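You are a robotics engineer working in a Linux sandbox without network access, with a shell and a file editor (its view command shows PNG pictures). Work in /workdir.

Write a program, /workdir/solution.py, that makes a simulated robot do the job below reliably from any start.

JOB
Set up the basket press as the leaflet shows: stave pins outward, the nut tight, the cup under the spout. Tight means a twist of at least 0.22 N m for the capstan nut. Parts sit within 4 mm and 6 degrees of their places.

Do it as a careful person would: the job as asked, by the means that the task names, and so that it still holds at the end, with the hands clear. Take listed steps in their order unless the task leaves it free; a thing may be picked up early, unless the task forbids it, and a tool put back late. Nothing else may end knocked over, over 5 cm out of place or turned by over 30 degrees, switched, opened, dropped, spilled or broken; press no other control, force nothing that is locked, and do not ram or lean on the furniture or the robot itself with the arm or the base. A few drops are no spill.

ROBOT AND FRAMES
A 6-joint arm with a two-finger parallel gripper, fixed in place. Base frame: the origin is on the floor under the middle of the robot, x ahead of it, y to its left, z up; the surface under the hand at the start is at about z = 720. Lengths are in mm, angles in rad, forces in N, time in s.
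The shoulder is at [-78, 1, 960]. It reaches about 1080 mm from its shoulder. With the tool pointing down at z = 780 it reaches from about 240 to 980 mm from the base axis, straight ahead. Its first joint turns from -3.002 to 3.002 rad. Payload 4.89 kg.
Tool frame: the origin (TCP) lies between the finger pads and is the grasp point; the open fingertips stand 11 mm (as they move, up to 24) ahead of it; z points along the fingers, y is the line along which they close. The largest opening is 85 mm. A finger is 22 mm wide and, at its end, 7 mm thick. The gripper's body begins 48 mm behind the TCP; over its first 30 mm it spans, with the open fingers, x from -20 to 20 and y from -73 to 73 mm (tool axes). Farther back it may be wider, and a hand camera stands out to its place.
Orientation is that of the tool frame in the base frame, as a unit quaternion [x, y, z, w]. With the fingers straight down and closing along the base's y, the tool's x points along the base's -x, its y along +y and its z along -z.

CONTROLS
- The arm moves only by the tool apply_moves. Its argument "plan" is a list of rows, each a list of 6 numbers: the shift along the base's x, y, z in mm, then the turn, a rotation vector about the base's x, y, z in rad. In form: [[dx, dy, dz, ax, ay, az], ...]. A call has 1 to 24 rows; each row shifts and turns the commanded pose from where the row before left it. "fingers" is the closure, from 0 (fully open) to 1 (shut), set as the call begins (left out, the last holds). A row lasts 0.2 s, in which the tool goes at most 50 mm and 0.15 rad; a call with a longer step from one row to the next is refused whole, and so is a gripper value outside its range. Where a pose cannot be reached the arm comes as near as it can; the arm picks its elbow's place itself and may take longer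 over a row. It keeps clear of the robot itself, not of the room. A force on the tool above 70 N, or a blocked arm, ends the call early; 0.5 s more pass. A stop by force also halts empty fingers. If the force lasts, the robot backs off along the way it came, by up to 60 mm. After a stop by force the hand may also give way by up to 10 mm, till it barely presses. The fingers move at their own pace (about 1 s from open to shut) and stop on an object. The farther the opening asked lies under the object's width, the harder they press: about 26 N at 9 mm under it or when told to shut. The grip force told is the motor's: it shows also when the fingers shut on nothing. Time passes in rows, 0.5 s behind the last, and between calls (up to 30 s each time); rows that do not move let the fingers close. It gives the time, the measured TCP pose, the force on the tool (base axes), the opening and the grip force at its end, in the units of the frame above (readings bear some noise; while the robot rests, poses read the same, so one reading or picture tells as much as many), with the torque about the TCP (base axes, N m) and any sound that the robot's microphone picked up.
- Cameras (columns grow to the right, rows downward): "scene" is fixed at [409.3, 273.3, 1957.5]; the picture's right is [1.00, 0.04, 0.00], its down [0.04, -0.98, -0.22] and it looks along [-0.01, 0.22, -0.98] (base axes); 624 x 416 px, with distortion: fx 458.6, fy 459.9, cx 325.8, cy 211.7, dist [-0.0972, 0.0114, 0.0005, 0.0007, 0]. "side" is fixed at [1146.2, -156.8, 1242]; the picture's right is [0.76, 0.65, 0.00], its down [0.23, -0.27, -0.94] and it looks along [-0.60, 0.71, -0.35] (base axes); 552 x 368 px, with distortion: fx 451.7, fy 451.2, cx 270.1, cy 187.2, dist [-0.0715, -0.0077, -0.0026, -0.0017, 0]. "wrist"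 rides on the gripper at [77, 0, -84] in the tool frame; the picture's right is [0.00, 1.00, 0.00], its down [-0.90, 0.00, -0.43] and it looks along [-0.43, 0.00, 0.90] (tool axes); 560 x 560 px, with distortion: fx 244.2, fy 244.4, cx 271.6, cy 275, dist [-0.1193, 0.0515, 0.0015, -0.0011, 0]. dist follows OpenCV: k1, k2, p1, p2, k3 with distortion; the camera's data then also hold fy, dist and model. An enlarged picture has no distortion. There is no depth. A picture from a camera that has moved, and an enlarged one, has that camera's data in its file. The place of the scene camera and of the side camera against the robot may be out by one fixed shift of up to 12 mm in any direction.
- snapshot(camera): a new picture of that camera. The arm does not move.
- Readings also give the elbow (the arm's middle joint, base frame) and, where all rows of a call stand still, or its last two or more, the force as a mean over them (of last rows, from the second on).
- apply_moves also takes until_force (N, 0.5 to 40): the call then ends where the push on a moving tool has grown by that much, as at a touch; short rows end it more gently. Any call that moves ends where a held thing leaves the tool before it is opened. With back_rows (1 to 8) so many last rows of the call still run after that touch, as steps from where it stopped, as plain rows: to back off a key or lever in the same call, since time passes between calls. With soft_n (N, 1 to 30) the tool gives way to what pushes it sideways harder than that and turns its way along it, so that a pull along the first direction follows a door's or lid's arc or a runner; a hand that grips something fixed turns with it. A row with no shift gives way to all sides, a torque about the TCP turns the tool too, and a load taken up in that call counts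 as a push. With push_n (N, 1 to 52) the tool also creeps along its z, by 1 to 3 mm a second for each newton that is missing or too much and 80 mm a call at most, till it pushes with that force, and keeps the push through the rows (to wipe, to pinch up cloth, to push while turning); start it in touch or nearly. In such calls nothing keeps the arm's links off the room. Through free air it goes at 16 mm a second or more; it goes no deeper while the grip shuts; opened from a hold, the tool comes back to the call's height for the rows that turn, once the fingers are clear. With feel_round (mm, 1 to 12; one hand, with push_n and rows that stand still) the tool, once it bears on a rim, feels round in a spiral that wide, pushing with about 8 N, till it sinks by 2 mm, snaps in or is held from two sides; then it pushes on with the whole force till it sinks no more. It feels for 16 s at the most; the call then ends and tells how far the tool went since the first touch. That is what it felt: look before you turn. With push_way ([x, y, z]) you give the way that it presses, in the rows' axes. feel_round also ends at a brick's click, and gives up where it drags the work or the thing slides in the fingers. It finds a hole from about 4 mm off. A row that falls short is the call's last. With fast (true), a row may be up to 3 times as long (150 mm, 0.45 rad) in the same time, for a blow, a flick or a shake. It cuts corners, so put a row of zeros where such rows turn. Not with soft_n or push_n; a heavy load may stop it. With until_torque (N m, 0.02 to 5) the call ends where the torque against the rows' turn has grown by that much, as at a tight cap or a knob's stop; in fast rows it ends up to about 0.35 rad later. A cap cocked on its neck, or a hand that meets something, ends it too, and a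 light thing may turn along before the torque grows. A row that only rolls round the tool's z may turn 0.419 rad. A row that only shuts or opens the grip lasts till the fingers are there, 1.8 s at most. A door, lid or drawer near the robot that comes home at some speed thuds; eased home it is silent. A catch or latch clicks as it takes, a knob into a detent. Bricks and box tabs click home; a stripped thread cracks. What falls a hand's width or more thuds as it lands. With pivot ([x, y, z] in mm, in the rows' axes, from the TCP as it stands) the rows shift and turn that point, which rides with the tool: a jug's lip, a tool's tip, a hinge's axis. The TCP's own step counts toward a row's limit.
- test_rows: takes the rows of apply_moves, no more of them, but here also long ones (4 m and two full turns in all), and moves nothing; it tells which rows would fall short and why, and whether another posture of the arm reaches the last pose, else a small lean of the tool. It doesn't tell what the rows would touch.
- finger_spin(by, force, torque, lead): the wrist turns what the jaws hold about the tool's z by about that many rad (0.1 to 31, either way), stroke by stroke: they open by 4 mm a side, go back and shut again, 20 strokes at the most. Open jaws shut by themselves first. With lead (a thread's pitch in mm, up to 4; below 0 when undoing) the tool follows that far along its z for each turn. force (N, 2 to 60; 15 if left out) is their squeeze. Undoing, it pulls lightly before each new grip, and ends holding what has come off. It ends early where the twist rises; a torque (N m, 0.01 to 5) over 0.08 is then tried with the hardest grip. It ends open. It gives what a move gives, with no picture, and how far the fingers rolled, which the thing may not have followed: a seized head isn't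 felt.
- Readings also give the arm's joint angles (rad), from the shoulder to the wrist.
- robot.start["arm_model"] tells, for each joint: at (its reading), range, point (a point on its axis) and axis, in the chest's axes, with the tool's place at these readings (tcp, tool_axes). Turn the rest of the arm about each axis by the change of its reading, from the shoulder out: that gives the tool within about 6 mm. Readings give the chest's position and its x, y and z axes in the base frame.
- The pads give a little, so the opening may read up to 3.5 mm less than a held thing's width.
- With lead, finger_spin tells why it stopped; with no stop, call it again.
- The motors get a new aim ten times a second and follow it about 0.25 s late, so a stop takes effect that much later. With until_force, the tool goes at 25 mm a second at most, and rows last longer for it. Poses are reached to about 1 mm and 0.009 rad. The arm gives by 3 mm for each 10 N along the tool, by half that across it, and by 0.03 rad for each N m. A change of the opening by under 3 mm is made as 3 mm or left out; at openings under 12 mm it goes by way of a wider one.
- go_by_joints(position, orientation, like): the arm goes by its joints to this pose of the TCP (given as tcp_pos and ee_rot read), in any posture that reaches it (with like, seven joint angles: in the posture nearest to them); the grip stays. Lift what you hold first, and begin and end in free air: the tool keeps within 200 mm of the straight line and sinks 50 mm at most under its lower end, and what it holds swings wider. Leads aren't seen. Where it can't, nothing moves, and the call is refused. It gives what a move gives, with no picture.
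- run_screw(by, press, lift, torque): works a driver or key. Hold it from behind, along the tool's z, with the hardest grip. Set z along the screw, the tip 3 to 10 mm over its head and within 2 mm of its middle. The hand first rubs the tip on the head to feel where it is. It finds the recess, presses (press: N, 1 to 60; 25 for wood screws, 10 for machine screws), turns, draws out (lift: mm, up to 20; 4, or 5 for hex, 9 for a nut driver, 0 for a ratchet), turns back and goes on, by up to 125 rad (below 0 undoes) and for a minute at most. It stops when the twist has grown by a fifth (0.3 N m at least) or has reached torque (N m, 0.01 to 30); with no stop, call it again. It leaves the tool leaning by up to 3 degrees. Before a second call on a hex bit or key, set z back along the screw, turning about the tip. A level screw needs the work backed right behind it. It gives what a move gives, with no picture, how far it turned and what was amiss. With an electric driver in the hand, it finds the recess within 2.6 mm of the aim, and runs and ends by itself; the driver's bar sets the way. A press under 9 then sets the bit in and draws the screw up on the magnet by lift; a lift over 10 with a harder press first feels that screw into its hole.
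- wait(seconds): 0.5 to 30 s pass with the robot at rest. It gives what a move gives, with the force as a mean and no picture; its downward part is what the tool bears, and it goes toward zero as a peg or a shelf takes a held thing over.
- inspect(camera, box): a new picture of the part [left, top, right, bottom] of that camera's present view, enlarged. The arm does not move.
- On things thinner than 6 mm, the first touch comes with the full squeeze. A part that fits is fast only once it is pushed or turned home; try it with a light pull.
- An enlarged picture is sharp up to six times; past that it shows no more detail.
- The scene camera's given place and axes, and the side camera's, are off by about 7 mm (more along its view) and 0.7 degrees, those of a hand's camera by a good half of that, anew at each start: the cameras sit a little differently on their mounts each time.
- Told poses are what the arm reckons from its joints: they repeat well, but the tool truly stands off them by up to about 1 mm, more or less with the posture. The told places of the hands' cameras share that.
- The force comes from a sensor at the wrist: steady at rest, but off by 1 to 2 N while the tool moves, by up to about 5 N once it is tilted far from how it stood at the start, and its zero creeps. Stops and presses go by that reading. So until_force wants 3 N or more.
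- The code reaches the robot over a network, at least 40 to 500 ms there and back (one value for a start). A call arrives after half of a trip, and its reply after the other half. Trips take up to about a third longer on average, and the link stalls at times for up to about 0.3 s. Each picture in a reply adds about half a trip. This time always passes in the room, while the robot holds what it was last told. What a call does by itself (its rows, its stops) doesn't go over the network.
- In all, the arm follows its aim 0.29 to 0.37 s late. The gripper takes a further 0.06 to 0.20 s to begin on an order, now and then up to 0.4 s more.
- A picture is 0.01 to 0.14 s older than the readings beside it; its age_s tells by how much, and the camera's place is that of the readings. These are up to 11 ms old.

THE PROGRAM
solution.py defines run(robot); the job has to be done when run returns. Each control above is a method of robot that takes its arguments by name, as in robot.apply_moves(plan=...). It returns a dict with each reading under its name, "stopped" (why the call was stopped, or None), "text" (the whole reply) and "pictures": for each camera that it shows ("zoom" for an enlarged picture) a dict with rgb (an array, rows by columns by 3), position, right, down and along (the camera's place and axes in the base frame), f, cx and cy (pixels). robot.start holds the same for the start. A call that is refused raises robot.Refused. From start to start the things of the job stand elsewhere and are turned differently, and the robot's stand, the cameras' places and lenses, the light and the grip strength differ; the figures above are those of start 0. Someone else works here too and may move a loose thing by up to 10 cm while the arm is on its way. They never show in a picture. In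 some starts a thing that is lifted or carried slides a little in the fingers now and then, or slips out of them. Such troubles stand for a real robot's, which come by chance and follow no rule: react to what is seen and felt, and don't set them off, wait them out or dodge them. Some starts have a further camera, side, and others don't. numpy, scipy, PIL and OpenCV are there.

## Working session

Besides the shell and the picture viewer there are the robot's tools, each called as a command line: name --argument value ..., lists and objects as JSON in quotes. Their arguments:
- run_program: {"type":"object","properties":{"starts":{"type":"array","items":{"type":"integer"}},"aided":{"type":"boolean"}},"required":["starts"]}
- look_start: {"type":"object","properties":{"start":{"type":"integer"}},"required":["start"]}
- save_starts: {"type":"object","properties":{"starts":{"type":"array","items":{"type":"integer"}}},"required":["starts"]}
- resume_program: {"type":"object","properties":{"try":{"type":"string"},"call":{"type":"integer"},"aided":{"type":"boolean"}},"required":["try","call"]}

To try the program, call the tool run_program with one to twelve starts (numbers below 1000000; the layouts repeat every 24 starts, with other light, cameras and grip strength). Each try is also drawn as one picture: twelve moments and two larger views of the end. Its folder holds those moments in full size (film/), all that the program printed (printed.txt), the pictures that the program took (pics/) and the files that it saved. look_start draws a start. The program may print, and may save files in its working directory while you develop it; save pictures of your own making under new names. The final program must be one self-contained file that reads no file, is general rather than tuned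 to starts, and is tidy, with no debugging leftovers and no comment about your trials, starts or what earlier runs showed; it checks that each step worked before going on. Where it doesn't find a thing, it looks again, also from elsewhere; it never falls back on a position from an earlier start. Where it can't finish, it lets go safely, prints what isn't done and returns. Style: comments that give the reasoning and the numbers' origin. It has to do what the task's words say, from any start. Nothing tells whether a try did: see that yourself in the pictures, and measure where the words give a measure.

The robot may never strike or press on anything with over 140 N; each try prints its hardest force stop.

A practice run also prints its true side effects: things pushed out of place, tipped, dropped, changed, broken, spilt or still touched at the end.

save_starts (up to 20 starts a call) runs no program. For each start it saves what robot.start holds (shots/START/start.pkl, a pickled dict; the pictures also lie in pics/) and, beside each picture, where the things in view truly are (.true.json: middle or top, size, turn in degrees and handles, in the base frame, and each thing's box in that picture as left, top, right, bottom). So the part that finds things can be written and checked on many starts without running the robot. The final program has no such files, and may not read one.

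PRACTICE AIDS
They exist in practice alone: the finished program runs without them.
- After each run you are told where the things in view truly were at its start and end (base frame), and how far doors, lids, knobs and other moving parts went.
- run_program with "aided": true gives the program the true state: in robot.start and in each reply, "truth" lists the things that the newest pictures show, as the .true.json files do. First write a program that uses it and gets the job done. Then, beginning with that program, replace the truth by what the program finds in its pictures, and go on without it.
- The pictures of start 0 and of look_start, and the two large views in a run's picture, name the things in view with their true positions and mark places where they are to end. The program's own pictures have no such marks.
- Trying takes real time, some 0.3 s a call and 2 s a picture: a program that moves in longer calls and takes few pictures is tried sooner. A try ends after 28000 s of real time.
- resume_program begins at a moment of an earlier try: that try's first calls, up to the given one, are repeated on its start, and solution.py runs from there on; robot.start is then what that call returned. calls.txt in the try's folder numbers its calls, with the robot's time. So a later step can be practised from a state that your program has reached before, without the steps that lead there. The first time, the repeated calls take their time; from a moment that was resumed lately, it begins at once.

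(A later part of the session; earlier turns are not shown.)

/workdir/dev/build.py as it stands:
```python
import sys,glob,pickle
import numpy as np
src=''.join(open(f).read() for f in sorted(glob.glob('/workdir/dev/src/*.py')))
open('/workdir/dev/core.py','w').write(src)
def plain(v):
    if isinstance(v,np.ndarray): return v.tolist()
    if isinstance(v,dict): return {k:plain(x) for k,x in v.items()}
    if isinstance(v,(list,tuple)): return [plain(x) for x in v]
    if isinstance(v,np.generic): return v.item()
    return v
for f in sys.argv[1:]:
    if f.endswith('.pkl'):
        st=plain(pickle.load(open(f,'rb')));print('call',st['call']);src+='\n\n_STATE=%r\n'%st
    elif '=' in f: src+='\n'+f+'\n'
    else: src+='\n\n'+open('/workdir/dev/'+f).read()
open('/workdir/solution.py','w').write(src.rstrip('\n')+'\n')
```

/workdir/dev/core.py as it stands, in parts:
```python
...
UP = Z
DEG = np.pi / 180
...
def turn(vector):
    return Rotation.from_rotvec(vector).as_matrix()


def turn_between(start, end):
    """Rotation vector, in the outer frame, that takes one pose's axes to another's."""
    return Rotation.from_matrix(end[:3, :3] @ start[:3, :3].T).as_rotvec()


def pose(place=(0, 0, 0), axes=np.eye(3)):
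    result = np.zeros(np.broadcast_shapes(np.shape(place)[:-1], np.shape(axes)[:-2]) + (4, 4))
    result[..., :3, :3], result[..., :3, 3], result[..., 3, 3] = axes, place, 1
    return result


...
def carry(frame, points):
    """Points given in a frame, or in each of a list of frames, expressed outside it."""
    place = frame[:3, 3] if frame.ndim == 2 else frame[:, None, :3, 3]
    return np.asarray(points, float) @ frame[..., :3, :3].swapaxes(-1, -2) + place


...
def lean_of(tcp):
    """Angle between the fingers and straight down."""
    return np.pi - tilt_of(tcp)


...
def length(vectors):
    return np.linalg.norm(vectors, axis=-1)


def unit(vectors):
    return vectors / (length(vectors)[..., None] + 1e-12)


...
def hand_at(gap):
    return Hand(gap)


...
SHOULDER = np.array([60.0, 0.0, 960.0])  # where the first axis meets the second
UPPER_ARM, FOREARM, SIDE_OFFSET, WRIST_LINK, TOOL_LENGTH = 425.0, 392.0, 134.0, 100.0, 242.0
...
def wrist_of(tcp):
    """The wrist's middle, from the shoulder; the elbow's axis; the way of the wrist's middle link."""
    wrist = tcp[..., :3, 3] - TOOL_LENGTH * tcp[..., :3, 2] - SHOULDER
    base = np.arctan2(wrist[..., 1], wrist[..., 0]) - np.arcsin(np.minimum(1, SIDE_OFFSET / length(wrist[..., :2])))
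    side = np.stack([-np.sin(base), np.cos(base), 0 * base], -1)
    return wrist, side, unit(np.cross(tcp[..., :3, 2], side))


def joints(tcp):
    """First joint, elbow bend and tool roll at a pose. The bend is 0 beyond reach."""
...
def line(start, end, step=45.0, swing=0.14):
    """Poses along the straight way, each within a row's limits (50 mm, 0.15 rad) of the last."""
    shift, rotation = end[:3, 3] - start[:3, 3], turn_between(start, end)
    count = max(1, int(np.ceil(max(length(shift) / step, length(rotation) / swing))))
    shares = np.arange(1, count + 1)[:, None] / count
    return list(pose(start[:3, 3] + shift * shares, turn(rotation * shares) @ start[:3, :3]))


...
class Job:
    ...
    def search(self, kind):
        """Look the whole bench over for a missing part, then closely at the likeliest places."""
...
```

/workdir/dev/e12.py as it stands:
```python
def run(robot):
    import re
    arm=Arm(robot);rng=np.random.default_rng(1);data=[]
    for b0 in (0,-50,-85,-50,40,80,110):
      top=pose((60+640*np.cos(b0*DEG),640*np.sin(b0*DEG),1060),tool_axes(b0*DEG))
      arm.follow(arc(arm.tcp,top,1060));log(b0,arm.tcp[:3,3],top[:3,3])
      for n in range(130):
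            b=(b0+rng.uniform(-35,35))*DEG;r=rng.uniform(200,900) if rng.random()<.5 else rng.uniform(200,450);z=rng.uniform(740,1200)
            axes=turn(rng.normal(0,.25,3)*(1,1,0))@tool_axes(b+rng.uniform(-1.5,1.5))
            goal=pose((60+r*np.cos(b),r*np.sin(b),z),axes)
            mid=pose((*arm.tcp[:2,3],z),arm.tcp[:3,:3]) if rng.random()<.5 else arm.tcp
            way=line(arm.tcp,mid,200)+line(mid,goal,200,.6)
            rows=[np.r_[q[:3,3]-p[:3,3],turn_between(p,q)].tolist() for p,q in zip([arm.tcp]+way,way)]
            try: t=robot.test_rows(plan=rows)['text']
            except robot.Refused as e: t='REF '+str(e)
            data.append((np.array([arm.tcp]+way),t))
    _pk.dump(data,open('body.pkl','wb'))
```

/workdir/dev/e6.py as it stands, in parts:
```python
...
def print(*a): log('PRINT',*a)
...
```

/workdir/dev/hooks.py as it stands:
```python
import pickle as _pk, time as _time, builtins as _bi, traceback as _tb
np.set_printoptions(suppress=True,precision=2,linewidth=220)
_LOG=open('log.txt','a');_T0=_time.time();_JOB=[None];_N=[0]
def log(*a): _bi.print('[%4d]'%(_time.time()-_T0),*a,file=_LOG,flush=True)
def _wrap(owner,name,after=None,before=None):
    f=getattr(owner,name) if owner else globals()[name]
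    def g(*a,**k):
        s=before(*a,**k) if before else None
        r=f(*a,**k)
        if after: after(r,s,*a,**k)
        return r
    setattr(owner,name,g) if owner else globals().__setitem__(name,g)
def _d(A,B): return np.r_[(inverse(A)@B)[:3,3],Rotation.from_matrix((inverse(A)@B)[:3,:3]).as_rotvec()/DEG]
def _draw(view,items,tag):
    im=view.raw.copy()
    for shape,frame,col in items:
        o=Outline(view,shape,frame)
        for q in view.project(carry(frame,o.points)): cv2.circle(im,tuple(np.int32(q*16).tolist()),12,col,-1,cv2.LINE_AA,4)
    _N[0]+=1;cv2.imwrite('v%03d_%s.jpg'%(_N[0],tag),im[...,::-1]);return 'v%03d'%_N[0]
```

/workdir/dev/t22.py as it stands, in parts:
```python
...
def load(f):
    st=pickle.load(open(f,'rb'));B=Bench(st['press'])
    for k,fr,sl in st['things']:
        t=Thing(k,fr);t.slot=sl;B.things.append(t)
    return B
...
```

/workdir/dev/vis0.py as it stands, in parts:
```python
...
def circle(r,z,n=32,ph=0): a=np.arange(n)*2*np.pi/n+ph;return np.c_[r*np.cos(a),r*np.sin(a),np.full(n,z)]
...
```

```bash
cd /workdir/dev; cat ../runs/023_start12/log.txt; cat > t24.py <<'EOF'
from t22 import *
import re,collections
D=pickle.load(open('../runs/023_start12/body.pkl','rb'))
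why=collections.Counter();bd=[];ok=[]
for way,t in D:
    m=re.search(r'row (\d+): ([^;]*); short by ([\d.]+) mm and ([\d.]+)',t)
    if not m: why[t[:30]]+=1;ok+=[p for a,b in zip(way,way[1:]) for p in line(a,b,40)];continue
    why[m.group(2)]+=1
    i=int(m.group(1));a,b=way[i-1],way[i];L=length(b[:3,3]-a[:3,3])
    s=1-float(m.group(3))/max(L,1e-6)
    p=pose(a[:3,3]+s*(b[:3,3]-a[:3,3]),turn(s*turn_between(a,b))@a[:3,:3])
    bd.append((m.group(2),p))
print(why)
def parts(tcp):
    wrist, side, link = wrist_of(tcp)
    knee = wrist - WRIST_LINK * link
    end = knee - SIDE_OFFSET * side
    span = length(end)[..., None]
    cosine = np.clip((UPPER_ARM ** 2 + span ** 2 - FOREARM ** 2) / (2 * UPPER_ARM * span), -1, 1)
    elbow = UPPER_ARM / span * (cosine * end + np.sqrt(1 - cosine ** 2) * np.cross(end, side))
    return elbow,end,side,wrist
B=np.array([p for w,p in bd if 'body' in w]);O=np.array(ok)
pickle.dump((B,O,bd),open('/tmp/body.pkl','wb'))
im=np.full((600,1300,3),255,np.uint8)
for P,col,r in ((O,(200,200,200),1),(B,(0,0,255),2)):
    e,end,side,w=parts(P);J1=joints(P)[0];fw=np.cross(side,UP);J2=np.arctan2((e*fw).sum(1),e[:,2])
    for a,b in zip(J1,J2): cv2.circle(im,(int(350+a*140),int(350-b*250)),r,col,-1)
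    for q in e+SHOULDER: cv2.circle(im,(int(950+q[0]*.8),int(300-q[1]*.8)),r,col,-1)
for a in (-2,-1,0,1,2): cv2.line(im,(350+a*140,0),(350+a*140,600),(0,150,0),1)
for b in (-.5,0,.5,1): cv2.line(im,(0,int(350-b*250)),(700,int(350-b*250)),(0,150,0),1)
for k in (-200,-100,0,100,200): cv2.line(im,(int(950+k*.8),0),(int(950+k*.8),600),(255,150,0),1);cv2.line(im,(720,int(300-k*.8)),(1300,int(300-k*.8)),(255,150,0),1)
cv2.imwrite('/tmp/a.png',im)
EOF
python3 t24.py
```

```text
[   1] 0 [ 700.1    0.4 1059.7] [ 700.    0. 1060.]
[  17] -50 [ 471.  -490.6 1060.3] [ 471.38 -490.27 1060.  ]
[  32] -85 [ 115.8 -637.  1060.6] [ 115.78 -637.56 1060.  ]
[  51] -50 [ 471.8 -490.4 1059.5] [ 471.38 -490.27 1060.  ]
[  70] 40 [ 550.2  411.1 1061.3] [ 550.27  411.38 1060.  ]
[  88] 80 [ 171.   630.  1059.7] [ 171.13  630.28 1060.  ]Traceback (most recent call last):
  File "/workdir/dev/t24.py", line 3, in <module>
    D=pickle.load(open('../runs/023_start12/body.pkl','rb'))
                  ~~~~^^^^^^^^^^^^^^^^^^^^^^^^^^^^^^^^^^^^^
FileNotFoundError: [Errno 2] No such file or directory: '../runs/023_start12/body.pkl'
```

View /tmp/a.png

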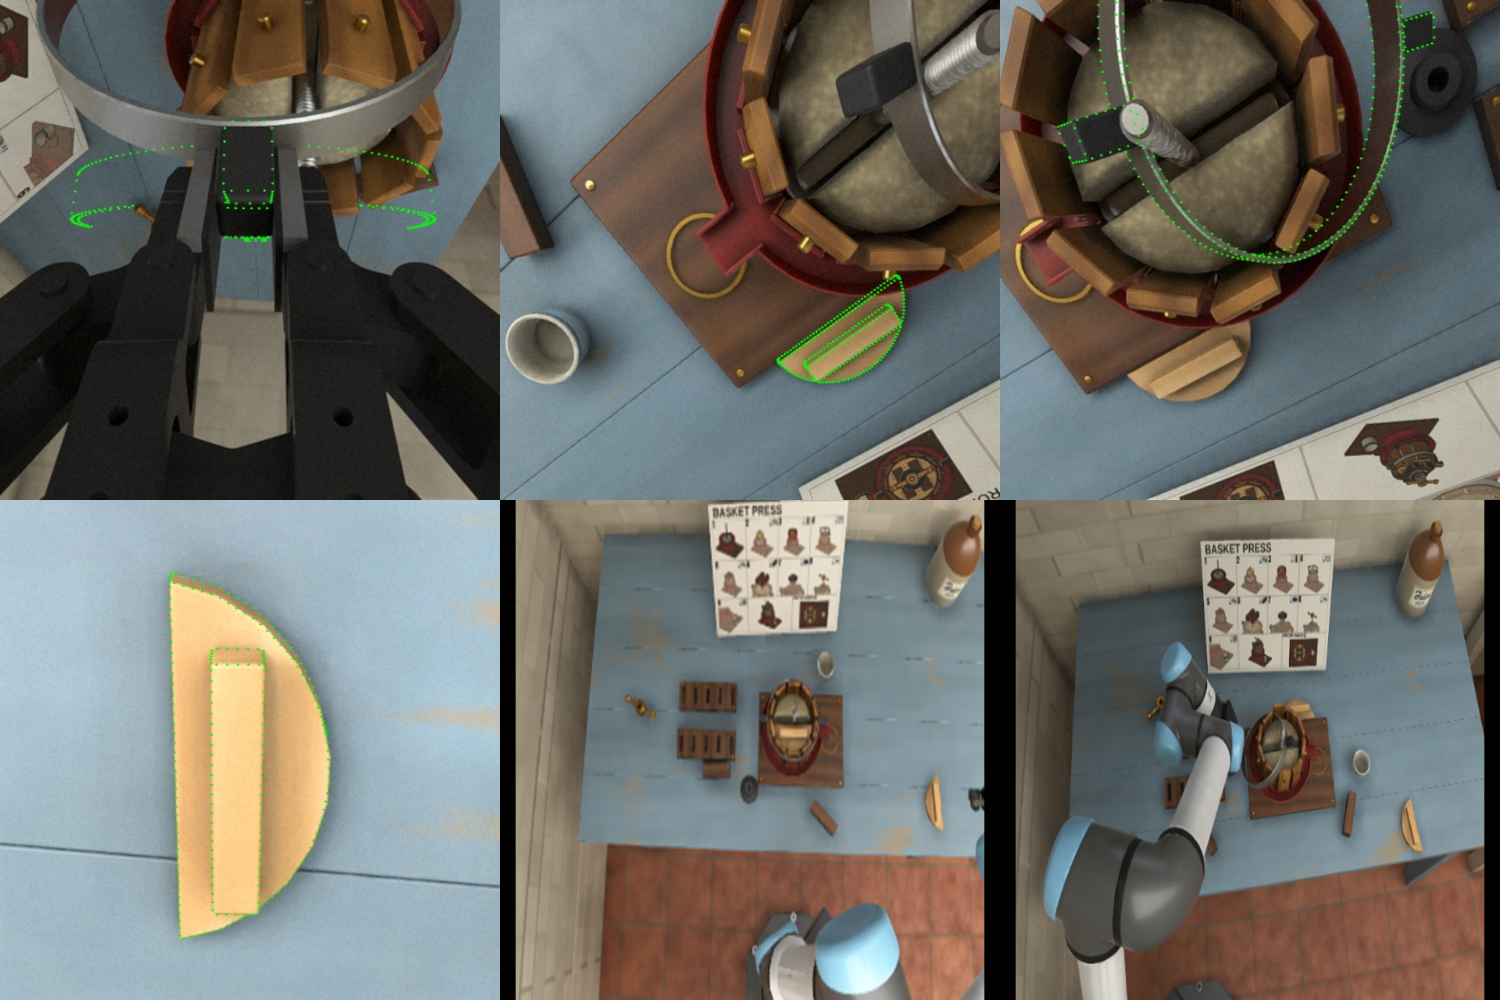

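```bash
cd /workdir/dev; sed -i 's/for b0 in (0,-50,-85,-50,40,80,110):/for b0 in ((-85,-70,-45,-10) if arm.tcp[1,3]<0 else (105,85,60,30)):/; s/arm.follow(arc(arm.tcp,top,1060));/assert not arm.follow(arc(arm.tcp,top,1060),until_force=10);/' e12.py; python3 build.py hooks.py e6.py e12.py; sed -i "s|^D=.*|import glob\nD=[d for f in glob.glob('../runs/024_start*/body.pkl') for d in pickle.load(open(f,'rb'))]|" t24.py
```

```text
(no output)
```

run_program --starts '[1,15]'

```text
start 1: the program ran to its end; ended at 86 s after 524 calls; force stops 0; side effects: none; picture: runs/024_start1/film.png
truly, at the start (base frame, mm): press stave middle [89.0, 603.0, 769.0], turned -135.0 degrees; press stave middle [-210.0, 740.0, 769.0], turned -179.0 degrees; press stave middle [336.0, 867.0, 769.0], turned -129.0 degrees; press stave middle [-48.0, 587.0, 769.0], turned -82.0 degrees; press stave middle [225.0, 501.0, 769.0], turned -5.0 degrees; press stave middle [-162.0, 879.0, 769.0], turned -11.0 degrees; press stave middle [-202.0, 675.0, 769.0], turned -44.0 degrees; press stave middle [142.0, 896.0, 769.0], turned -141.0 degrees; press stave middle [183.0, 629.0, 769.0], turned -4.0 degrees; press stave middle [474.0, 877.0, 769.0], turned -179.0 degrees; steel hoop middle [740.0, 730.0, 729.0], turned 178.0 degrees; pulp bag middle [181.0, 716.0, 745.0], turned -92.0 degrees; half plate middle [568.0, 544.0, 734.0], turned 166.0 degrees; pressing block middle [54.0, 513.0, 735.0], turned -113.0 degrees; pulp bag middle [239.0, 564.0, 745.0], turned 170.0 degrees; half plate middle [776.0, 574.0, 734.0], turned -7.0 degrees
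truly, at the end (base frame, mm): press stave middle [89.0, 603.0, 769.0], turned -135.0 degrees; press stave middle [-210.0, 740.0, 769.0], turned -179.0 degrees; press stave middle [336.0, 867.0, 769.0], turned -129.0 degrees; press stave middle [-48.0, 587.0, 769.0], turned -82.0 degrees; press stave middle [225.0, 501.0, 769.0], turned -5.0 degrees; press stave middle [-162.0, 879.0, 769.0], turned -11.0 degrees; press stave middle [-202.0, 675.0, 769.0], turned -44.0 degrees; press stave middle [142.0, 896.0, 769.0], turned -141.0 degrees; press stave middle [183.0, 629.0, 769.0], turned -4.0 degrees; press stave middle [474.0, 877.0, 769.0], turned -179.0 degrees; steel hoop middle [740.0, 730.0, 729.0], turned 178.0 degrees; pulp bag middle [181.0, 716.0, 745.0], turned -92.0 degrees; half plate middle [568.0, 544.0, 734.0], turned 166.0 degrees; pressing block middle [54.0, 513.0, 735.0], turned -113.0 degrees; pulp bag middle [239.0, 564.0, 745.0], turned 170.0 degrees; half plate middle [776.0, 574.0, 734.0], turned -7.0 degrees

start 15: the program ran to its end; ended at 81 s after 524 calls; force stops 0; side effects: none; picture: runs/024_start15/film.png
truly, at the start (base frame, mm): press stave middle [716.0, 77.0, 769.0], turned -58.0 degrees; press stave middle [853.0, -241.0, 769.0], turned -32.0 degrees; press stave middle [456.0, -137.0, 769.0], turned 76.0 degrees; press stave middle [611.0, -499.0, 769.0], turned 158.0 degrees; press stave middle [581.0, -541.0, 769.0], turned -20.0 degrees; press stave middle [657.0, -249.0, 769.0], turned 163.0 degrees; press stave middle [817.0, -131.0, 769.0], turned 43.0 degrees; press stave middle [679.0, -387.0, 769.0], turned -163.0 degrees; press stave middle [678.0, -459.0, 769.0], turned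 53.0 degrees; press stave middle [385.0, -245.0, 769.0], turned 124.0 degrees; steel hoop middle [301.0, -626.0, 729.0], turned -128.0 degrees; pulp bag middle [629.0, -23.0, 745.0], turned -63.0 degrees; half plate middle [208.0, -469.0, 734.0], turned -146.0 degrees; pressing block middle [597.0, -156.0, 735.0], turned -42.0 degrees; pulp bag middle [528.0, -91.0, 745.0], turned 145.0 degrees; half plate middle [50.0, -635.0, 734.0], turned -40.0 degrees
truly, at the end (base frame, mm): press stave middle [716.0, 77.0, 769.0], turned -58.0 degrees; press stave middle [853.0, -241.0, 769.0], turned -32.0 degrees; press stave middle [456.0, -137.0, 769.0], turned 76.0 degrees; press stave middle [611.0, -499.0, 769.0], turned 158.0 degrees; press stave middle [581.0, -541.0, 769.0], turned -20.0 degrees; press stave middle [657.0, -249.0, 769.0], turned 163.0 degrees; press stave middle [817.0, -131.0, 769.0], turned 43.0 degrees; press stave middle [679.0, -387.0, 769.0], turned -163.0 degrees; press stave middle [678.0, -459.0, 769.0], turned 53.0 degrees; press stave middle [385.0, -245.0, 769.0], turned 124.0 degrees; steel hoop middle [301.0, -626.0, 729.0], turned -128.0 degrees; pulp bag middle [629.0, -23.0, 745.0], turned -63.0 degrees; half plate middle [208.0, -469.0, 734.0], turned -146.0 degrees; pressing block middle [597.0, -156.0, 735.0], turned -42.0 degrees; pulp bag middle [528.0, -91.0, 745.0], turned 145.0 degrees; half plate middle [50.0, -635.0, 734.0], turned -40.0 degrees
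```

```bash
cd /workdir/dev; rm /tmp/a.png; python3 t24.py
```

```text
Counter({'every row is in reach': 726, "the arm would meet the robot's body": 282, 'joint 3 at its end (1 is at the shoulder)': 31, 'joint 6 at its end (1 is at the shoulder)': 1})
```

View /tmp/a.png

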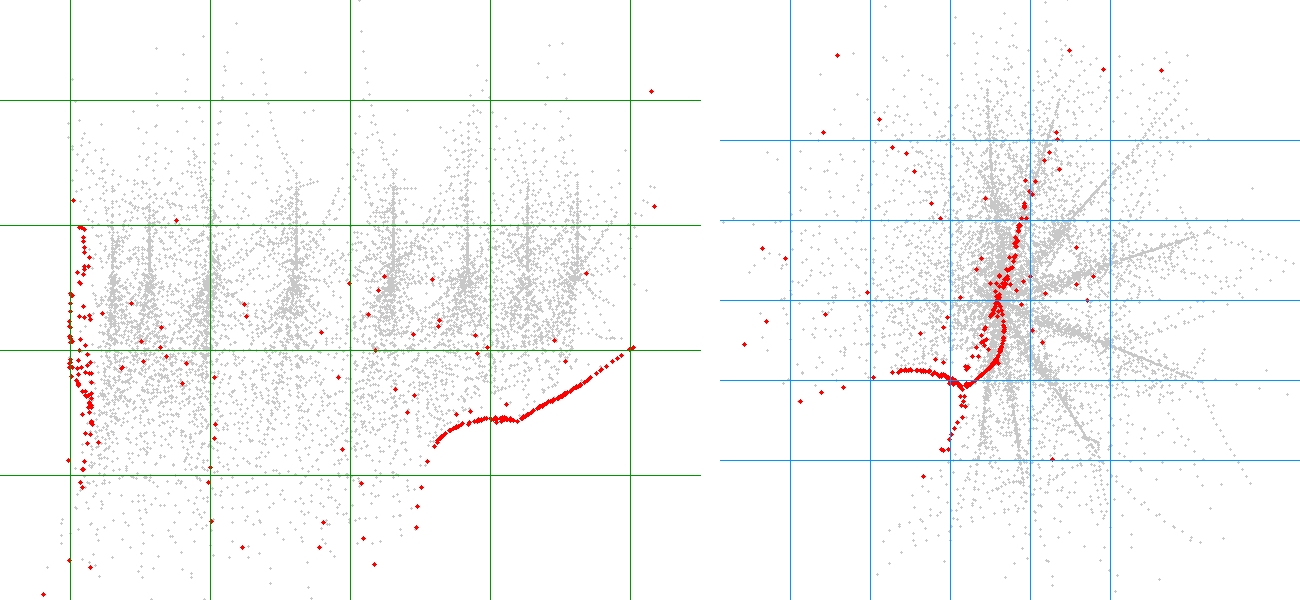

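```bash
cd /workdir/dev; cat > t25.py <<'EOF'
from t22 import *
B,O,bd=pickle.load(open('/tmp/body.pkl','rb'))
def parts(tcp):
    wrist, side, link = wrist_of(tcp)
    knee = wrist - WRIST_LINK * link
    end = knee - SIDE_OFFSET * side
    span = length(end)[..., None]
    cosine = np.clip((UPPER_ARM ** 2 + span ** 2 - FOREARM ** 2) / (2 * UPPER_ARM * span), -1, 1)
    elbow = UPPER_ARM / span * (cosine * end + np.sqrt(1 - cosine ** 2) * np.cross(end, side))
    return elbow,end,side,wrist,link
def feats(P):
    e,end,side,w,link=parts(P);J1,bend,roll=joints(P);fw=np.cross(side,UP);J2=np.arctan2((e*fw).sum(1),e[:,2])
    fa=unit(end-e);J4=np.arctan2((np.cross(fa,link)*side).sum(1),(fa*link).sum(1));J5=np.arccos((P[:,:3,2]*side).sum(1))
    # hand vs forearm
    pts=carry(P,hand_at(85).corners)-SHOULDER
    d=pts-e[:,None];s=np.clip((d*fa[:,None]).sum(2),0,392);dist=length(d-s[...,None]*fa[:,None]).min(1)
    return np.c_[J1,J2,bend,J4,J5,roll,length(P[:,:2,3]-SHOULDER[:2]),P[:,2,3],length(w[:,:2]),lean_of(P)/DEG,dist]
F=feats(B);G=feats(O)
known=(F[:,0]<-1.83)|((F[:,0]>.4)&(F[:,1]<np.interp(F[:,0],[.4,.55,.8,1.2,2.05],[-.6,-.4,-.27,-.26,.04])))
print('J1 J2 bend J4 J5 roll r z rw lean dist');R=F[~known];print(R[np.argsort(R[:,3])])
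print('ok pct');print(np.percentile(G,[0,.1,1,50,99,99.9,100],axis=0))
print(F[F[:,0]<-1.8][:,0].max())
EOF
python3 t25.py
```

```text
J1 J2 bend J4 J5 roll r z rw lean dist
[[  -1.24    0.52    2.78   -2.08    1.92    0.59  326.64  763.29  278.37   28.17  112.17]
 [   1.69    0.31    2.77   -1.9     1.79   -0.96  346.08  794.23  279.55   25.64  115.34]
 [  -0.      0.27    2.77   -1.73    1.29    0.52  368.33  781.71  282.16   21.81  104.81]
 [  -0.76    0.18    2.78   -1.72    1.68   -0.52  337.74  797.28  276.93   19.91  120.16]
 [  -0.74    0.14    2.78   -1.69    1.5    -0.9   356.14  806.37  274.74   20.35  111.01]
 [   0.13    0.14    2.77   -1.66    1.8    -0.81  328.26  806.37  278.83   22.25  119.27]
 [   0.9     0.06    2.78   -1.64    1.48   -0.42  359.75  822.87  271.26   22.04  114.62]
 [   0.63    0.09    2.77   -1.6     1.38   -1.26  359.62  808.6   275.76   20.31  114.48]
 [   0.2     0.24    2.78   -1.59    1.56    0.96  312.81  758.92  281.07    8.24  119.93]
 [   0.64    0.12    2.78   -1.57    1.73    0.72  313.47  793.84  276.     16.76  122.72]
 [  -0.96   -0.11    2.78   -1.56    1.63    0.49  348.34  859.78  257.83   26.35  120.47]
 [  -1.35    0.09    2.79   -1.55    1.63   -0.55  320.08  795.05  273.14   14.52  125.12]
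 [   0.59    0.28    2.78   -1.55    1.6     0.16  291.47  742.22  282.19    3.93  122.34]
 [   0.24    0.29    2.78   -1.54    1.35   -0.18  318.68  743.55  282.75   12.82  110.56]
 [  -0.2     0.07    2.78   -1.48    1.84    0.04  292.91  798.26  274.34   18.74  117.61]
 [  -1.63   -0.07    2.79   -1.46    1.52   -0.37  335.98  829.27  262.99   18.59  120.22]
 [   0.91   -0.01    2.79   -1.41    1.61   -1.52  309.23  803.29  268.68   12.26  124.04]
 [  -1.47   -0.05    2.79   -1.38    1.61   -0.71  307.02  807.58  266.81   12.07  124.98]
 [   2.18    0.58    1.79   -1.36    1.67    1.27  725.3   883.76  604.69   32.34  127.27]
 [   0.45    0.06    2.79   -1.34    1.63   -0.23  281.42  774.24  274.5     4.89  125.91]
 [  -1.49    0.03    2.79   -1.28    1.49   -0.35  288.16  774.24  272.22    4.79  122.58]
 [  -1.31   -0.03    2.79   -1.24    1.5     0.4   290.28  785.31  270.59    5.1   123.91]
 [  -0.08   -0.11    2.79   -1.24    1.41   -1.17  310.69  807.99  264.34   11.64  120.64]
 [  -1.     -0.47    2.78   -1.23    1.64   -1.04  322.95  910.01  229.98   28.3   128.45]
 [  -1.77    0.15    2.71   -1.22    1.44    0.86  307.61  758.92  305.04    8.35  120.15]
 [   1.54   -0.05    2.78   -1.18    1.3    -0.96  311.35  793.34  270.51   15.68  113.82]
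 [   0.98    0.01    2.78   -1.17    1.66   -1.18  254.    771.47  273.59    5.65  129.19]
 [   1.46    0.04    2.78   -1.17    1.61    0.82  254.08  764.    275.52    5.08  128.12]
 [  -1.63   -0.07    2.78   -1.12    1.27    0.33  306.62  793.84  269.48   17.07  116.72]
 [   0.32   -0.16    2.78   -1.09    1.06   -1.16  347.8   834.33  265.47   29.55  108.42]
 [  -1.17   -0.05    2.78   -1.07    1.36   -1.88  283.67  781.53  270.43   13.08  117.62]
 [   0.86   -0.25    2.77   -1.05    1.42   -0.59  297.84  822.96  259.53   10.18  122.79]
 [   0.08   -0.53    2.77   -1.04    1.27   -0.41  340.62  907.2   228.83   27.56  115.57]
 [  -1.2    -0.13    2.78   -1.04    1.68   -1.64  247.25  793.02  267.12    6.55  126.05]
 [  -0.96   -0.3     2.78   -1.03    1.45    0.81  294.72  831.08  253.86    9.97  121.39]
 [  -1.56    0.19    2.65   -1.01    1.57   -0.05  265.68  743.55  321.55   14.97  126.98]
 [  -0.06   -0.4     2.78   -0.99    1.37   -1.28  308.08  853.63  245.03   15.56  121.43]
 [   0.76   -0.26    2.78   -0.98    1.26    0.48  308.88  825.71  258.35   17.81  113.61]
 [  -0.97   -0.35    2.77   -0.98    1.53   -1.06  281.64  837.07  250.03    7.68  124.95]
 [   1.11   -0.22    2.78   -0.97    1.72   -0.93  240.42  806.75  260.91    8.66  123.35]
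 [   0.18   -0.      2.77   -0.96    1.02   -2.09  322.08  795.36  273.41   34.3   108.02]
 [  -0.19   -0.69    0.     -0.95    1.43    0.83  315.44  925.43  211.01   26.8   120.73]
 [   0.46   -0.18    2.77   -0.92    1.53   -1.81  249.25  793.02  264.45    6.51  124.66]
 [  -0.99   -0.69    0.     -0.91    1.59    0.78  289.61  914.13  212.27   23.13  128.4 ]
 [  -1.8    -0.37    2.77   -0.9     1.58   -0.18  262.8   832.25  249.68    3.81  126.92]
 [  -1.35    0.01    2.59   -0.84    1.91   -1.22  265.11  805.28  331.84   22.45  111.46]
 [   0.41   -0.25    2.77   -0.83    1.39    0.41  262.78  805.09  259.6    12.23  119.98]
 [  -1.01   -0.53    2.77   -0.78    1.32    0.31  290.91  860.54  233.08   15.66  119.11]
 [   0.09   -0.75    0.     -0.64    1.65   -0.02  237.91  885.52  209.98   12.1   128.07]
 [  -0.77   -0.79    0.     -0.56    1.48   -0.19  256.18  893.41  208.66   11.57  122.18]
 [   0.67   -0.34    1.97   -0.21    1.63   -0.17  402.77 1110.78  374.76    8.96  128.81]
 [  -1.8    -1.3     0.     -0.07    1.41    0.52  221.75  966.46  150.21   19.5   119.29]
 [   0.18   -0.86    0.     -0.      0.93   -1.12  305.32  953.28  209.57   38.12  105.16]
 [   0.64   -0.35    2.      0.06    1.58   -0.44  337.95 1076.1   369.76    8.06  129.77]
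 [  -0.22   -0.79    2.43    0.18    1.32   -1.92  232.7   979.79  229.36   20.23  116.45]
 [   2.15    1.03    0.      0.28    1.84    0.24  855.64 1112.6   835.57   17.08  120.74]]
ok pct
[[  -2.16   -1.18    0.     -2.52    0.91   -1.96  201.52  740.14  157.85    0.02   52.25]
 [  -1.99   -0.91    0.     -1.81    0.99   -1.83  210.2   740.14  196.53    0.12   75.82]
 [  -1.82   -0.68    0.74   -1.26    1.2    -1.59  251.32  748.23  251.22    0.16  105.1 ]
 [  -0.29    0.25    1.68   -0.27    1.57   -0.21  570.77 1010.32  574.19    5.93  126.69]
 [   1.72    0.88    2.57    0.45    1.99    0.98  799.77 1192.7   797.75   34.73  132.56]
 [   2.03    1.18    2.72    0.7     2.21    1.24  862.44 1197.51  875.06   45.13  133.52]
 [   2.17    1.4     2.77    1.05    2.39    1.41  881.84 1197.51  915.6    52.73  133.93]]
-1.842693979647602
```

```bash
cd /workdir/runs; sed -n 112,122p 020_start16/log.txt | cut -c1-170; echo ...; sed -n 140,200p 020_start16/log.txt | grep -av "load ok\|press \[\|lower\|rows t" | cut -c1-150; echo ...; grep -an "PICK hoop" 020_start16/log.txt | head -3
```

```text
[ 678]   INSERT [ 0.  67.1 72. ] 0 call 247
[ 685]      rows t=461 24 None {} -> [ -5.94 112.87 197.2 ] F [-0.1  0.6  0.5] T [-0.1, 0.04, -0.04] gap 0.0 heard: thud | stopped in row 24: the held thing left the tool
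[ 685] PRINT Trying again: the stave has left the fingers.
[ 685] REVIEW [ -0.03 113.03 147.4 ] call 248
[ 718]    seek stave [-70.07 114.53  11.  ] tilt 89 score 0.69 v034
[ 718] STEP stave call 262 t 491.2
[ 718] PICK stave [-431.43  101.68   49.  ] tilt 0 lean 23 pad [ 0.  0. 85.] w 10 26 call 262
[ 725]    fit stave moved [-0.35 -0.01  0.   -0.   -0.   -0.3 ] score 0.84 v035
[ 730]      rows t=510 3 0 {} -> [-428.02   97.24   98.5 ] F [-0.15 -0.42  0.12] T [0.02, 0.0, -0.01] gap 10.1 
[ 733]   INSERT [-39.44 -54.29  72.  ] 144 call 270
[ 743]    load ok [ 0.   -0.37 -0.    0.01 -0.    0.23] v036
...
[ 805]    fit stave moved [-0.29 -0.82  0.    0.    0.    0.22] score 0.70 v042
[ 805] STEP stave call 309 t 580.1
[ 806] PICK stave [-126.97  176.     49.  ] tilt 0 lean 8 pad [ 0.  0. 65.] w 34 50 call 309
[ 810]    fit stave moved [-0.68  0.45  0.   -0.   -0.    3.01] score 0.62 v043
[ 819]   SETDOWN [-190. -145.    0.] tilt 0 call 317
[ 837]    fit stave moved [   0.38    0.1     0.     -0.     -0.   -178.77] score 0.80 v045
[ 837] STEP stave call 325 t 610.0
[ 838] PICK stave [-189.8  -144.66   49.  ] tilt 0 lean 22 pad [ 0.  0. 85.] w 10 26 call 325
[ 842]    fit stave moved [ 0.2   0.29 -0.   -0.   -0.   -3.26] score 0.90 v046
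[ 851]   INSERT [39.44 54.29 72.  ] -36 call 333
[ 880]    fit stave moved [ 0.01  0.17  0.    0.    0.   -0.35] score 0.82 v049
[ 880] STEP stave call 348 t 650.3
[ 897] DRAG stave True
[ 897] REVIEW [-61.77 145.43  11.  ] call 356
[ 927]    seek stave [-69.4  115.56  10.39] tilt 90 score 0.73 v050
[ 927] STEP stave call 370 t 700.0
[ 928] PICK block [-150.     14.12   15.1 ] tilt 0 lean 8 pad [-10.   0.  18.] w 25.8 41.8 call 370
[ 936]    fit block moved [ 0.51 -0.64 -0.   -0.   -0.   -0.  ] score 0.66 v051
[ 944]   SETDOWN [-190. -145.    0.] tilt 0 call 378
[ 964]    fit block moved [ 0.69  0.21 -0.    0.   -0.    0.19] score 0.83 v053
[ 964] STEP stave call 387 t 743.3
[ 984] DRAG stave True
[ 984] REVIEW [-62.14 142.6   10.39] call 395
[1012]    seek stave [-69.03 115.7    9.75] tilt 90 score 0.74 v054
[1012] STEP stave call 409 t 797.9
[1029] DRAG stave True
[1029] REVIEW [-61.77 142.74   9.75] call 416
[1062]    seek stave [-68.77 117.57  14.74] tilt 89 score 0.62 v055
[1062] STEP stave call 430 t 850.9
[1091] DRAG stave True
[1091] REVIEW [-62.54 140.75  14.74] call 436
[1122]    seek stave [-68.98 115.79   9.78] tilt 90 score 0.74 v056
[1122] STEP stave call 450 t 907.0
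...
268:[1575] PICK hoop [399.34  77.3    9.1 ] tilt 0 lean 30 pad [52.33 56.57 17.2 ] w 2.5 18.5 call 651
278:[1616] PICK hoop [-550.05   64.59    9.1 ] tilt 0 lean 0 pad [-91.   0.  12.] w 12.4 28.4 call 669
289:[1690] PICK hoop [-168.72  146.94   19.26] tilt 8 lean 6 pad [-91.   0.  12.] w 12.4 28.4 call 695
```

```bash
cd /workdir/runs; sed -n 163,169p 020_start16/log.txt | cut -c1-230; sed -n 186,192p 020_start16/log.txt | cut -c1-230; echo ...; sed -n 222,420p 020_start16/log.txt | grep -av "load ok\|press \[\|lower\|STEP\|  fit\|} -> .*gap [0-9.]* $" | cut -c1-175 | head -64
```

```text
[ 880] STEP stave call 348 t 650.3
[ 887]      rows t=657 24 0 {} -> [-82.8  113.84 188.1 ] F [-0.5  0.5  1. ] T [-0.06, 0.01, 0.0] gap 0.0 
[ 892]      rows t=664 7 None {'until_force': 4} -> [-83.72 113.35  44.8 ] F [0.6 0.7 1.6] T [-0.01, 0.05, -0.02] gap 0.0 stopped in row 4: touch
[ 894]      rows t=666 9 None {'push_n': 6, 'push_way': [0, 0, -1]} -> [-75.64 144.45  34.1 ] F [-0.5  0.   0.7] T [-0.02, 0.0, 0.01] gap 0.0 
[ 897] DRAG stave True
[ 897] REVIEW [-61.77 145.43  11.  ] call 356
[ 927]    seek stave [-69.4  115.56  10.39] tilt 90 score 0.73 v050
[1012]    seek stave [-69.03 115.7    9.75] tilt 90 score 0.74 v054
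[1012] STEP stave call 409 t 797.9
[1020]      rows t=809 19 0 {} -> [-82.52 116.67 148.6 ] F [-0.2  0.4  1.2] T [-0.02, 0.03, 0.0] gap 0.0 
[1024]      rows t=814 8 None {'until_force': 4} -> [-81.81 117.66  43.3 ] F [0.2 0.  1.3] T [0.03, 0.01, 0.0] gap 0.0 stopped in row 3: touch
[1026]      rows t=817 8 None {'push_n': 6, 'push_way': [0, 0, -1]} -> [-75.22 144.45  33.  ] F [-0.4 -0.5  0.8] T [0.05, -0.01, 0.02] gap 0.0 
[1029] DRAG stave True
[1029] REVIEW [-61.77 142.74   9.75] call 416
...
[1343]      rows t=1144 7 None {'until_force': 4} -> [-82.24 117.8   43.4 ] F [1.  0.1 1.1] T [0.03, 0.13, -0.04] gap 0.0 stopped in row 4: touch
[1349] DRAG stave True
[1349] REVIEW [-61.85 143.48   9.6 ] call 538
[1378]    seek stave [-68.92 117.62   9.77] tilt 89 score 0.77 v061
[1391]      rows t=1198 8 None {'until_force': 4} -> [-82.02 119.43  35.9 ] F [ 0.5 -0.3  1.2] T [0.02, 0.06, 0.0] gap 0.0 stopped in row 8: touch
[1397] DRAG stave True
[1397] REVIEW [-61.66 144.66   9.77] call 559
[1426]    seek stave [-62.5  145.88   9.13] tilt 87 score 0.68 v062
[1428] PICK stave [-62.5  145.88   9.13] tilt 87 lean 43 pad [ 0.    8.49 90.49] w 34 50 call 573
[1443]   SETDOWN [-325. -145.    0.] tilt 0 call 580
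[1457]      rows t=1271 13 None {'until_force': 4} -> [-337.74 -133.41  101.8 ] F [ 0.1 -1.3  1. ] T [0.19, 0.05, -0.03] gap 0.0 stopped in row 8: the held thing left the tool
[1457] PRINT Trying again: the stave has left the fingers.
[1457] REVIEW [-324.86 -145.66   51.22] call 585
[1480]    seek stave [-293.22 -194.48    5.01] tilt 90 score 0.68 v064
[1480] PICK stave [-293.22 -194.48    5.01] tilt 90 lean 30 pad [ 0.   10.39 71.  ] w 34 50 call 599
[1495]   SETDOWN [-325. -145.    0.] tilt 0 call 607
[1501]    load SLID [ 0.47 -1.56  0.34 -0.07  0.    0.22] v065
[1505]      rows t=1327 13 None {'until_force': 4} -> [-341.55 -129.16   78.7 ] F [-0.5 -0.8  1.8] T [0.12, 0.02, 0.05] gap 33.9 stopped in row 11: touch
[1509] REVIEW [-325. -145.   49.] call 614
[1533]    seek stave [-325.5  -144.39   49.  ] tilt 0 score 0.84 v066
[1533] PICK stave [-325.5  -144.39   49.  ] tilt 0 lean 22 pad [ 0.  0. 85.] w 10 26 call 628
[1546]   INSERT [ 0.  67.1 72. ] 0 call 636
[1566]      rows t=1394 14 None {'until_force': 4} -> [ -5.83  66.63 170.5 ] F [ 0.5 -0.5  0.7] T [0.04, 0.05, -0.02] gap 10.1 stopped in row 14: touch
[1575] PICK hoop [399.34  77.3    9.1 ] tilt 0 lean 30 pad [52.33 56.57 17.2 ] w 2.5 18.5 call 651
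[1588]   SETDOWN [-550.   65.    0.] tilt 0 call 659
[1605]    load SLID [-1.06  0.66  0.18 -0.09  0.1  -0.9 ] v072
[1611]      rows t=1435 13 None {'until_force': 4} -> [-611.85   17.66   30.2 ] F [ 0.9 -0.7 -2.2] T [0.08, 0.27, 0.06] gap 2.8 stopped in row 12: touch
[1616] PICK hoop [-550.05   64.59    9.1 ] tilt 0 lean 0 pad [-91.   0.  12.] w 12.4 28.4 call 669
[1631]   INSERT [  0.    0.  144.2] 0 call 678
[1642]      rows t=1468 13 None {} -> [-135.31   57.02  263.1 ] F [-1.4  4.2  0.3] T [0.49, 0.07, 0.01] gap 16.8 stops so far: 1, the hardest at 99 N | stopped in row 12: the 
[1642] PRINT Trying again: the hoop has left the fingers.
[1642] REVIEW [-45.18  47.93 241.32] call 680
[1672]    doubted [('stave', [40.0, 54.0, 121.0], np.float64(0.21))]
[1679]    seek stave [ 41.5   56.06 121.11] tilt 4 score 0.63 v075
[1690]    seek hoop [-168.72  146.94   19.26] tilt 8 score 0.63 v076
[1690] PICK hoop [-168.72  146.94   19.26] tilt 8 lean 6 pad [-91.   0.  12.] w 12.4 28.4 call 695
[1708]      rows t=1531 3 0 {} -> [-173.78   55.64   45.3 ] F [ 0.67 -1.3   0.48] T [0.02, 0.26, -0.01] gap 14.0 stops so far: 1, the hardest at 99 N
[1711]   INSERT [  0.    0.  144.2] 0 call 702
[1720]    load SLID [ 1.81  0.35  0.   -0.01  0.91  0.03] v077
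[1731]      rows t=1547 17 None {'until_force': 4} -> [-95.11  -0.07 189.6 ] F [ 0.6 -0.8 -1.3] T [0.19, 0.17, -0.02] gap 14.0 stops so far: 1, the hardest at 99 N | stopped i
[1740]      rows t=1555 17 None {'until_force': 4} -> [-94.55  -0.63 170.  ] F [ 0.9 -0.6 -1.9] T [0.2, 0.3, -0.01] gap 14.0 stops so far: 1, the hardest at 99 N | stopped in 
[1746] PICK plate [ 276.18 -119.26   14.05] tilt 0 lean 15 pad [20.78 28.15 26.9 ] w 15.5 31.5 call 719
[1757]      rows t=1575 3 0 {} -> [ 253.62 -127.78   41.4 ] F [ 0.73 -0.8   0.18] T [0.04, 0.15, 0.01] gap 16.1 stops so far: 1, the hardest at 99 N
[1759]   INSERT [  0.   0. 140.] 0 call 727
[1782]      rows t=1594 6 None {'until_force': 4} -> [ 25.05  28.64 181.5 ] F [ 1.4 -1.4  0.2] T [0.16, 0.15, -0.01] gap 16.1 stops so far: 1, the hardest at 99 N | stopped in
[1787] PICK plate [ 504.3  -128.15   14.05] tilt 0 lean 22 pad [-15.15  28.15  26.77] w 15.5 31.5 call 742
[1798]      rows t=1614 3 0 {} -> [ 497.84 -148.31   40.7 ] F [ 0.59 -0.75  0.5 ] T [0.01, 0.08, 0.02] gap 16.1 stops so far: 1, the hardest at 99 N
[1800]   INSERT [  0.   0. 140.] 180 call 750
[1803]      rows t=1619 24 None {} -> [389.13 -81.77  67.4 ] F [ 1.1 -0.6 -0.2] T [0.05, 0.16, 0.03] gap 0.0 stops so far: 1, the hardest at 99 N | stopped in row 8: the held 
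[1803] PRINT Trying again: the plate has left the fingers.
[1803] REVIEW [385.33 -63.19  38.97] call 751
[1822]    seek plate [451.69 -99.97  14.05] tilt 0 score 0.84 v085
[1822] PICK plate [451.69 -99.97  14.05] tilt 0 lean 15 pad [-20.78  28.15  26.9 ] w 15.5 31.5 call 765
[1834]      rows t=1653 3 0 {} -> [ 450.06 -124.66   41.9 ] F [ 1.16 -0.73  0.1 ] T [0.04, 0.16, 0.03] gap 16.1 stops so far: 1, the hardest at 99 N
[1837]   INSERT [  0.   0. 140.] 180 call 773
[1861]      rows t=1673 6 None {'until_force': 4} -> [ 24.73 -27.37 181.9 ] F [ 1.1 -1.4 -0.3] T [0.18, 0.14, -0.03] gap 16.1 stops so far: 1, the hardest at 99 N | stopped in
[1869] PICK block [  14.54 -146.01   15.1 ] tilt 0 lean 7 pad [-28.   0.  18.] w 25.8 41.8 call 788
[1882]      rows t=1698 3 0 {} -> [  -6.27 -166.86   31.8 ] F [ 0.93 -0.82 -0.11] T [0.03, 0.15, -0.01] gap 25.9 stops so far: 1, the hardest at 99 N
[1884]   INSERT [-22.   0. 168.] 90 call 797
[1892]    load SLID [-2.89 -1.01 -5.08 -0.05  5.3  -0.74] v091
[1898]    load SLID [ 2.38  0.54  4.36  0.06 -5.02  0.78] v092
[1904]      rows t=1715 6 None {'until_force': 4} -> [-22.51 -29.74 199.8 ] F [ 0.9 -1.5  0.6] T [0.1, 0.18, 0.03] gap 25.9 stops so far: 1, the hardest at 99 N | stopped in r
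[1911] PICK block [-189.19 -144.23   15.1 ] tilt 0 lean 8 pad [-28.   0.  18.] w 25.8 41.8 call 811
[1921]      rows t=1735 3 0 {} -> [-210.97 -165.1    32.3 ] F [ 0.79 -1.03  0.14] T [0.12, 0.13, 0.01] gap 25.9 stops so far: 1, the hardest at 99 N
```

```bash
cd /workdir/runs; grep -an "PRINT\|STEP\|doubted\|seek\|SEARCH" 020_start16/log.txt | awk -F: '$1>335' | cut -c1-150 | head -22; L=$(grep -an "PRINT" 020_start16/log.txt | awk -F: '$1>335{print $1}' | sed -n 4p); sed -n "$((L-9)),${L}p" 020_start16/log.txt | cut -c1-200; python3 -c "
import cv2,glob,numpy as np
f=[glob.glob('020_start16/v%03d*'%i)[0] for i in (50,54,72,76)]+sorted(glob.glob('020_start16/v*'))[-1:]+sorted(glob.glob('020_start16/film/*'))[-1:]
print(f)
ims=[cv2.resize(cv2.imread(x),(480,480)) for x in f]
cv2.imwrite('/tmp/a.png',np.vstack([np.hstack(ims[:3]),np.hstack(ims[3:])]))"
```

```text
347:[1908] STEP block call 811 t 1720.0
359:[1952] PRINT Trying again: the block isn't seen in its place.
361:[1979]    seek block [ 94.87 -79.47  21.61] tilt 60 score 0.03 v098
362:[1979] SEARCH call 849
369:[2033]    seek block [-522.24 -297.48  245.6 ] tilt 74 score 0.32 v099
370:[2035]    seek block [-341.47 -325.69  184.26] tilt 50 score 0.19 v100
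371:[2037]    seek block [-58.54 -78.73  16.86] tilt 45 score 0.25 v101
372:[2040]    seek block [ 81.   -77.12  30.72] tilt 79 score 0.17 v102
373:[2042]    seek block [ 80.22 -86.78  31.03] tilt 3 score 0.37 v103
374:[2043]    seek block [ 282.73 -315.97  214.82] tilt 68 score 0.48 v104
375:[2045]    seek block [ 545.58 -302.2   179.8 ] tilt 27 score 0.44 v105
376:[2048]    seek block [479.96 225.38 231.23] tilt 51 score 0.65 v106
377:[2050]    seek block [362.67 161.79 295.29] tilt 57 score 0.42 v107
378:[2053]    seek block [ 67.64 -78.02  46.51] tilt 79 score 0.04 v108
379:[2055]    seek block [116.06  76.71  35.51] tilt 31 score 0.37 v109
380:[2058]    seek block [-61.33 -76.82  30.54] tilt 25 score 0.10 v110
381:[2060]    seek block [-230.37   65.14   66.8 ] tilt 74 score 0.31 v111
382:[2063]    seek block [-699.93    5.07  237.39] tilt 53 score 0.18 v112
383:[2064]    seek block [-548.05  364.11  251.94] tilt 84 score 0.12 v113
384:[2067]    seek block [-256.75  308.74   44.89] tilt 15 score 0.36 v114
385:[2069]    seek block [-128.99  289.37   27.67] tilt 61 score -0.11 v115
386:[2072]    seek block [ 85.77 300.85  31.59] tilt 86 score 0.20 v116
[2329] DRAG block False
[2329] PRINT Trying again: no way is found to take the block.
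[2329] REVIEW [ 48.23 259.97  47.1 ] call 1004
[2351] STEP block call 1018 t 2103.8
[2362] DRAG block False
[2362] PRINT Trying again: no way is found to take the block.
[2362] REVIEW [ 46.74 259.86  47.12] call 1018
[2381] STEP block call 1032 t 2128.1
[2392] DRAG block False
[2392] PRINT Trying again: no way is found to take the block.
['020_start16/v050_seek.jpg', '020_start16/v054_seek.jpg', '020_start16/v072_held.jpg', '020_start16/v076_seek.jpg', '020_start16/v145_seek.jpg', '020_start16/film/11_2742s.png']
```

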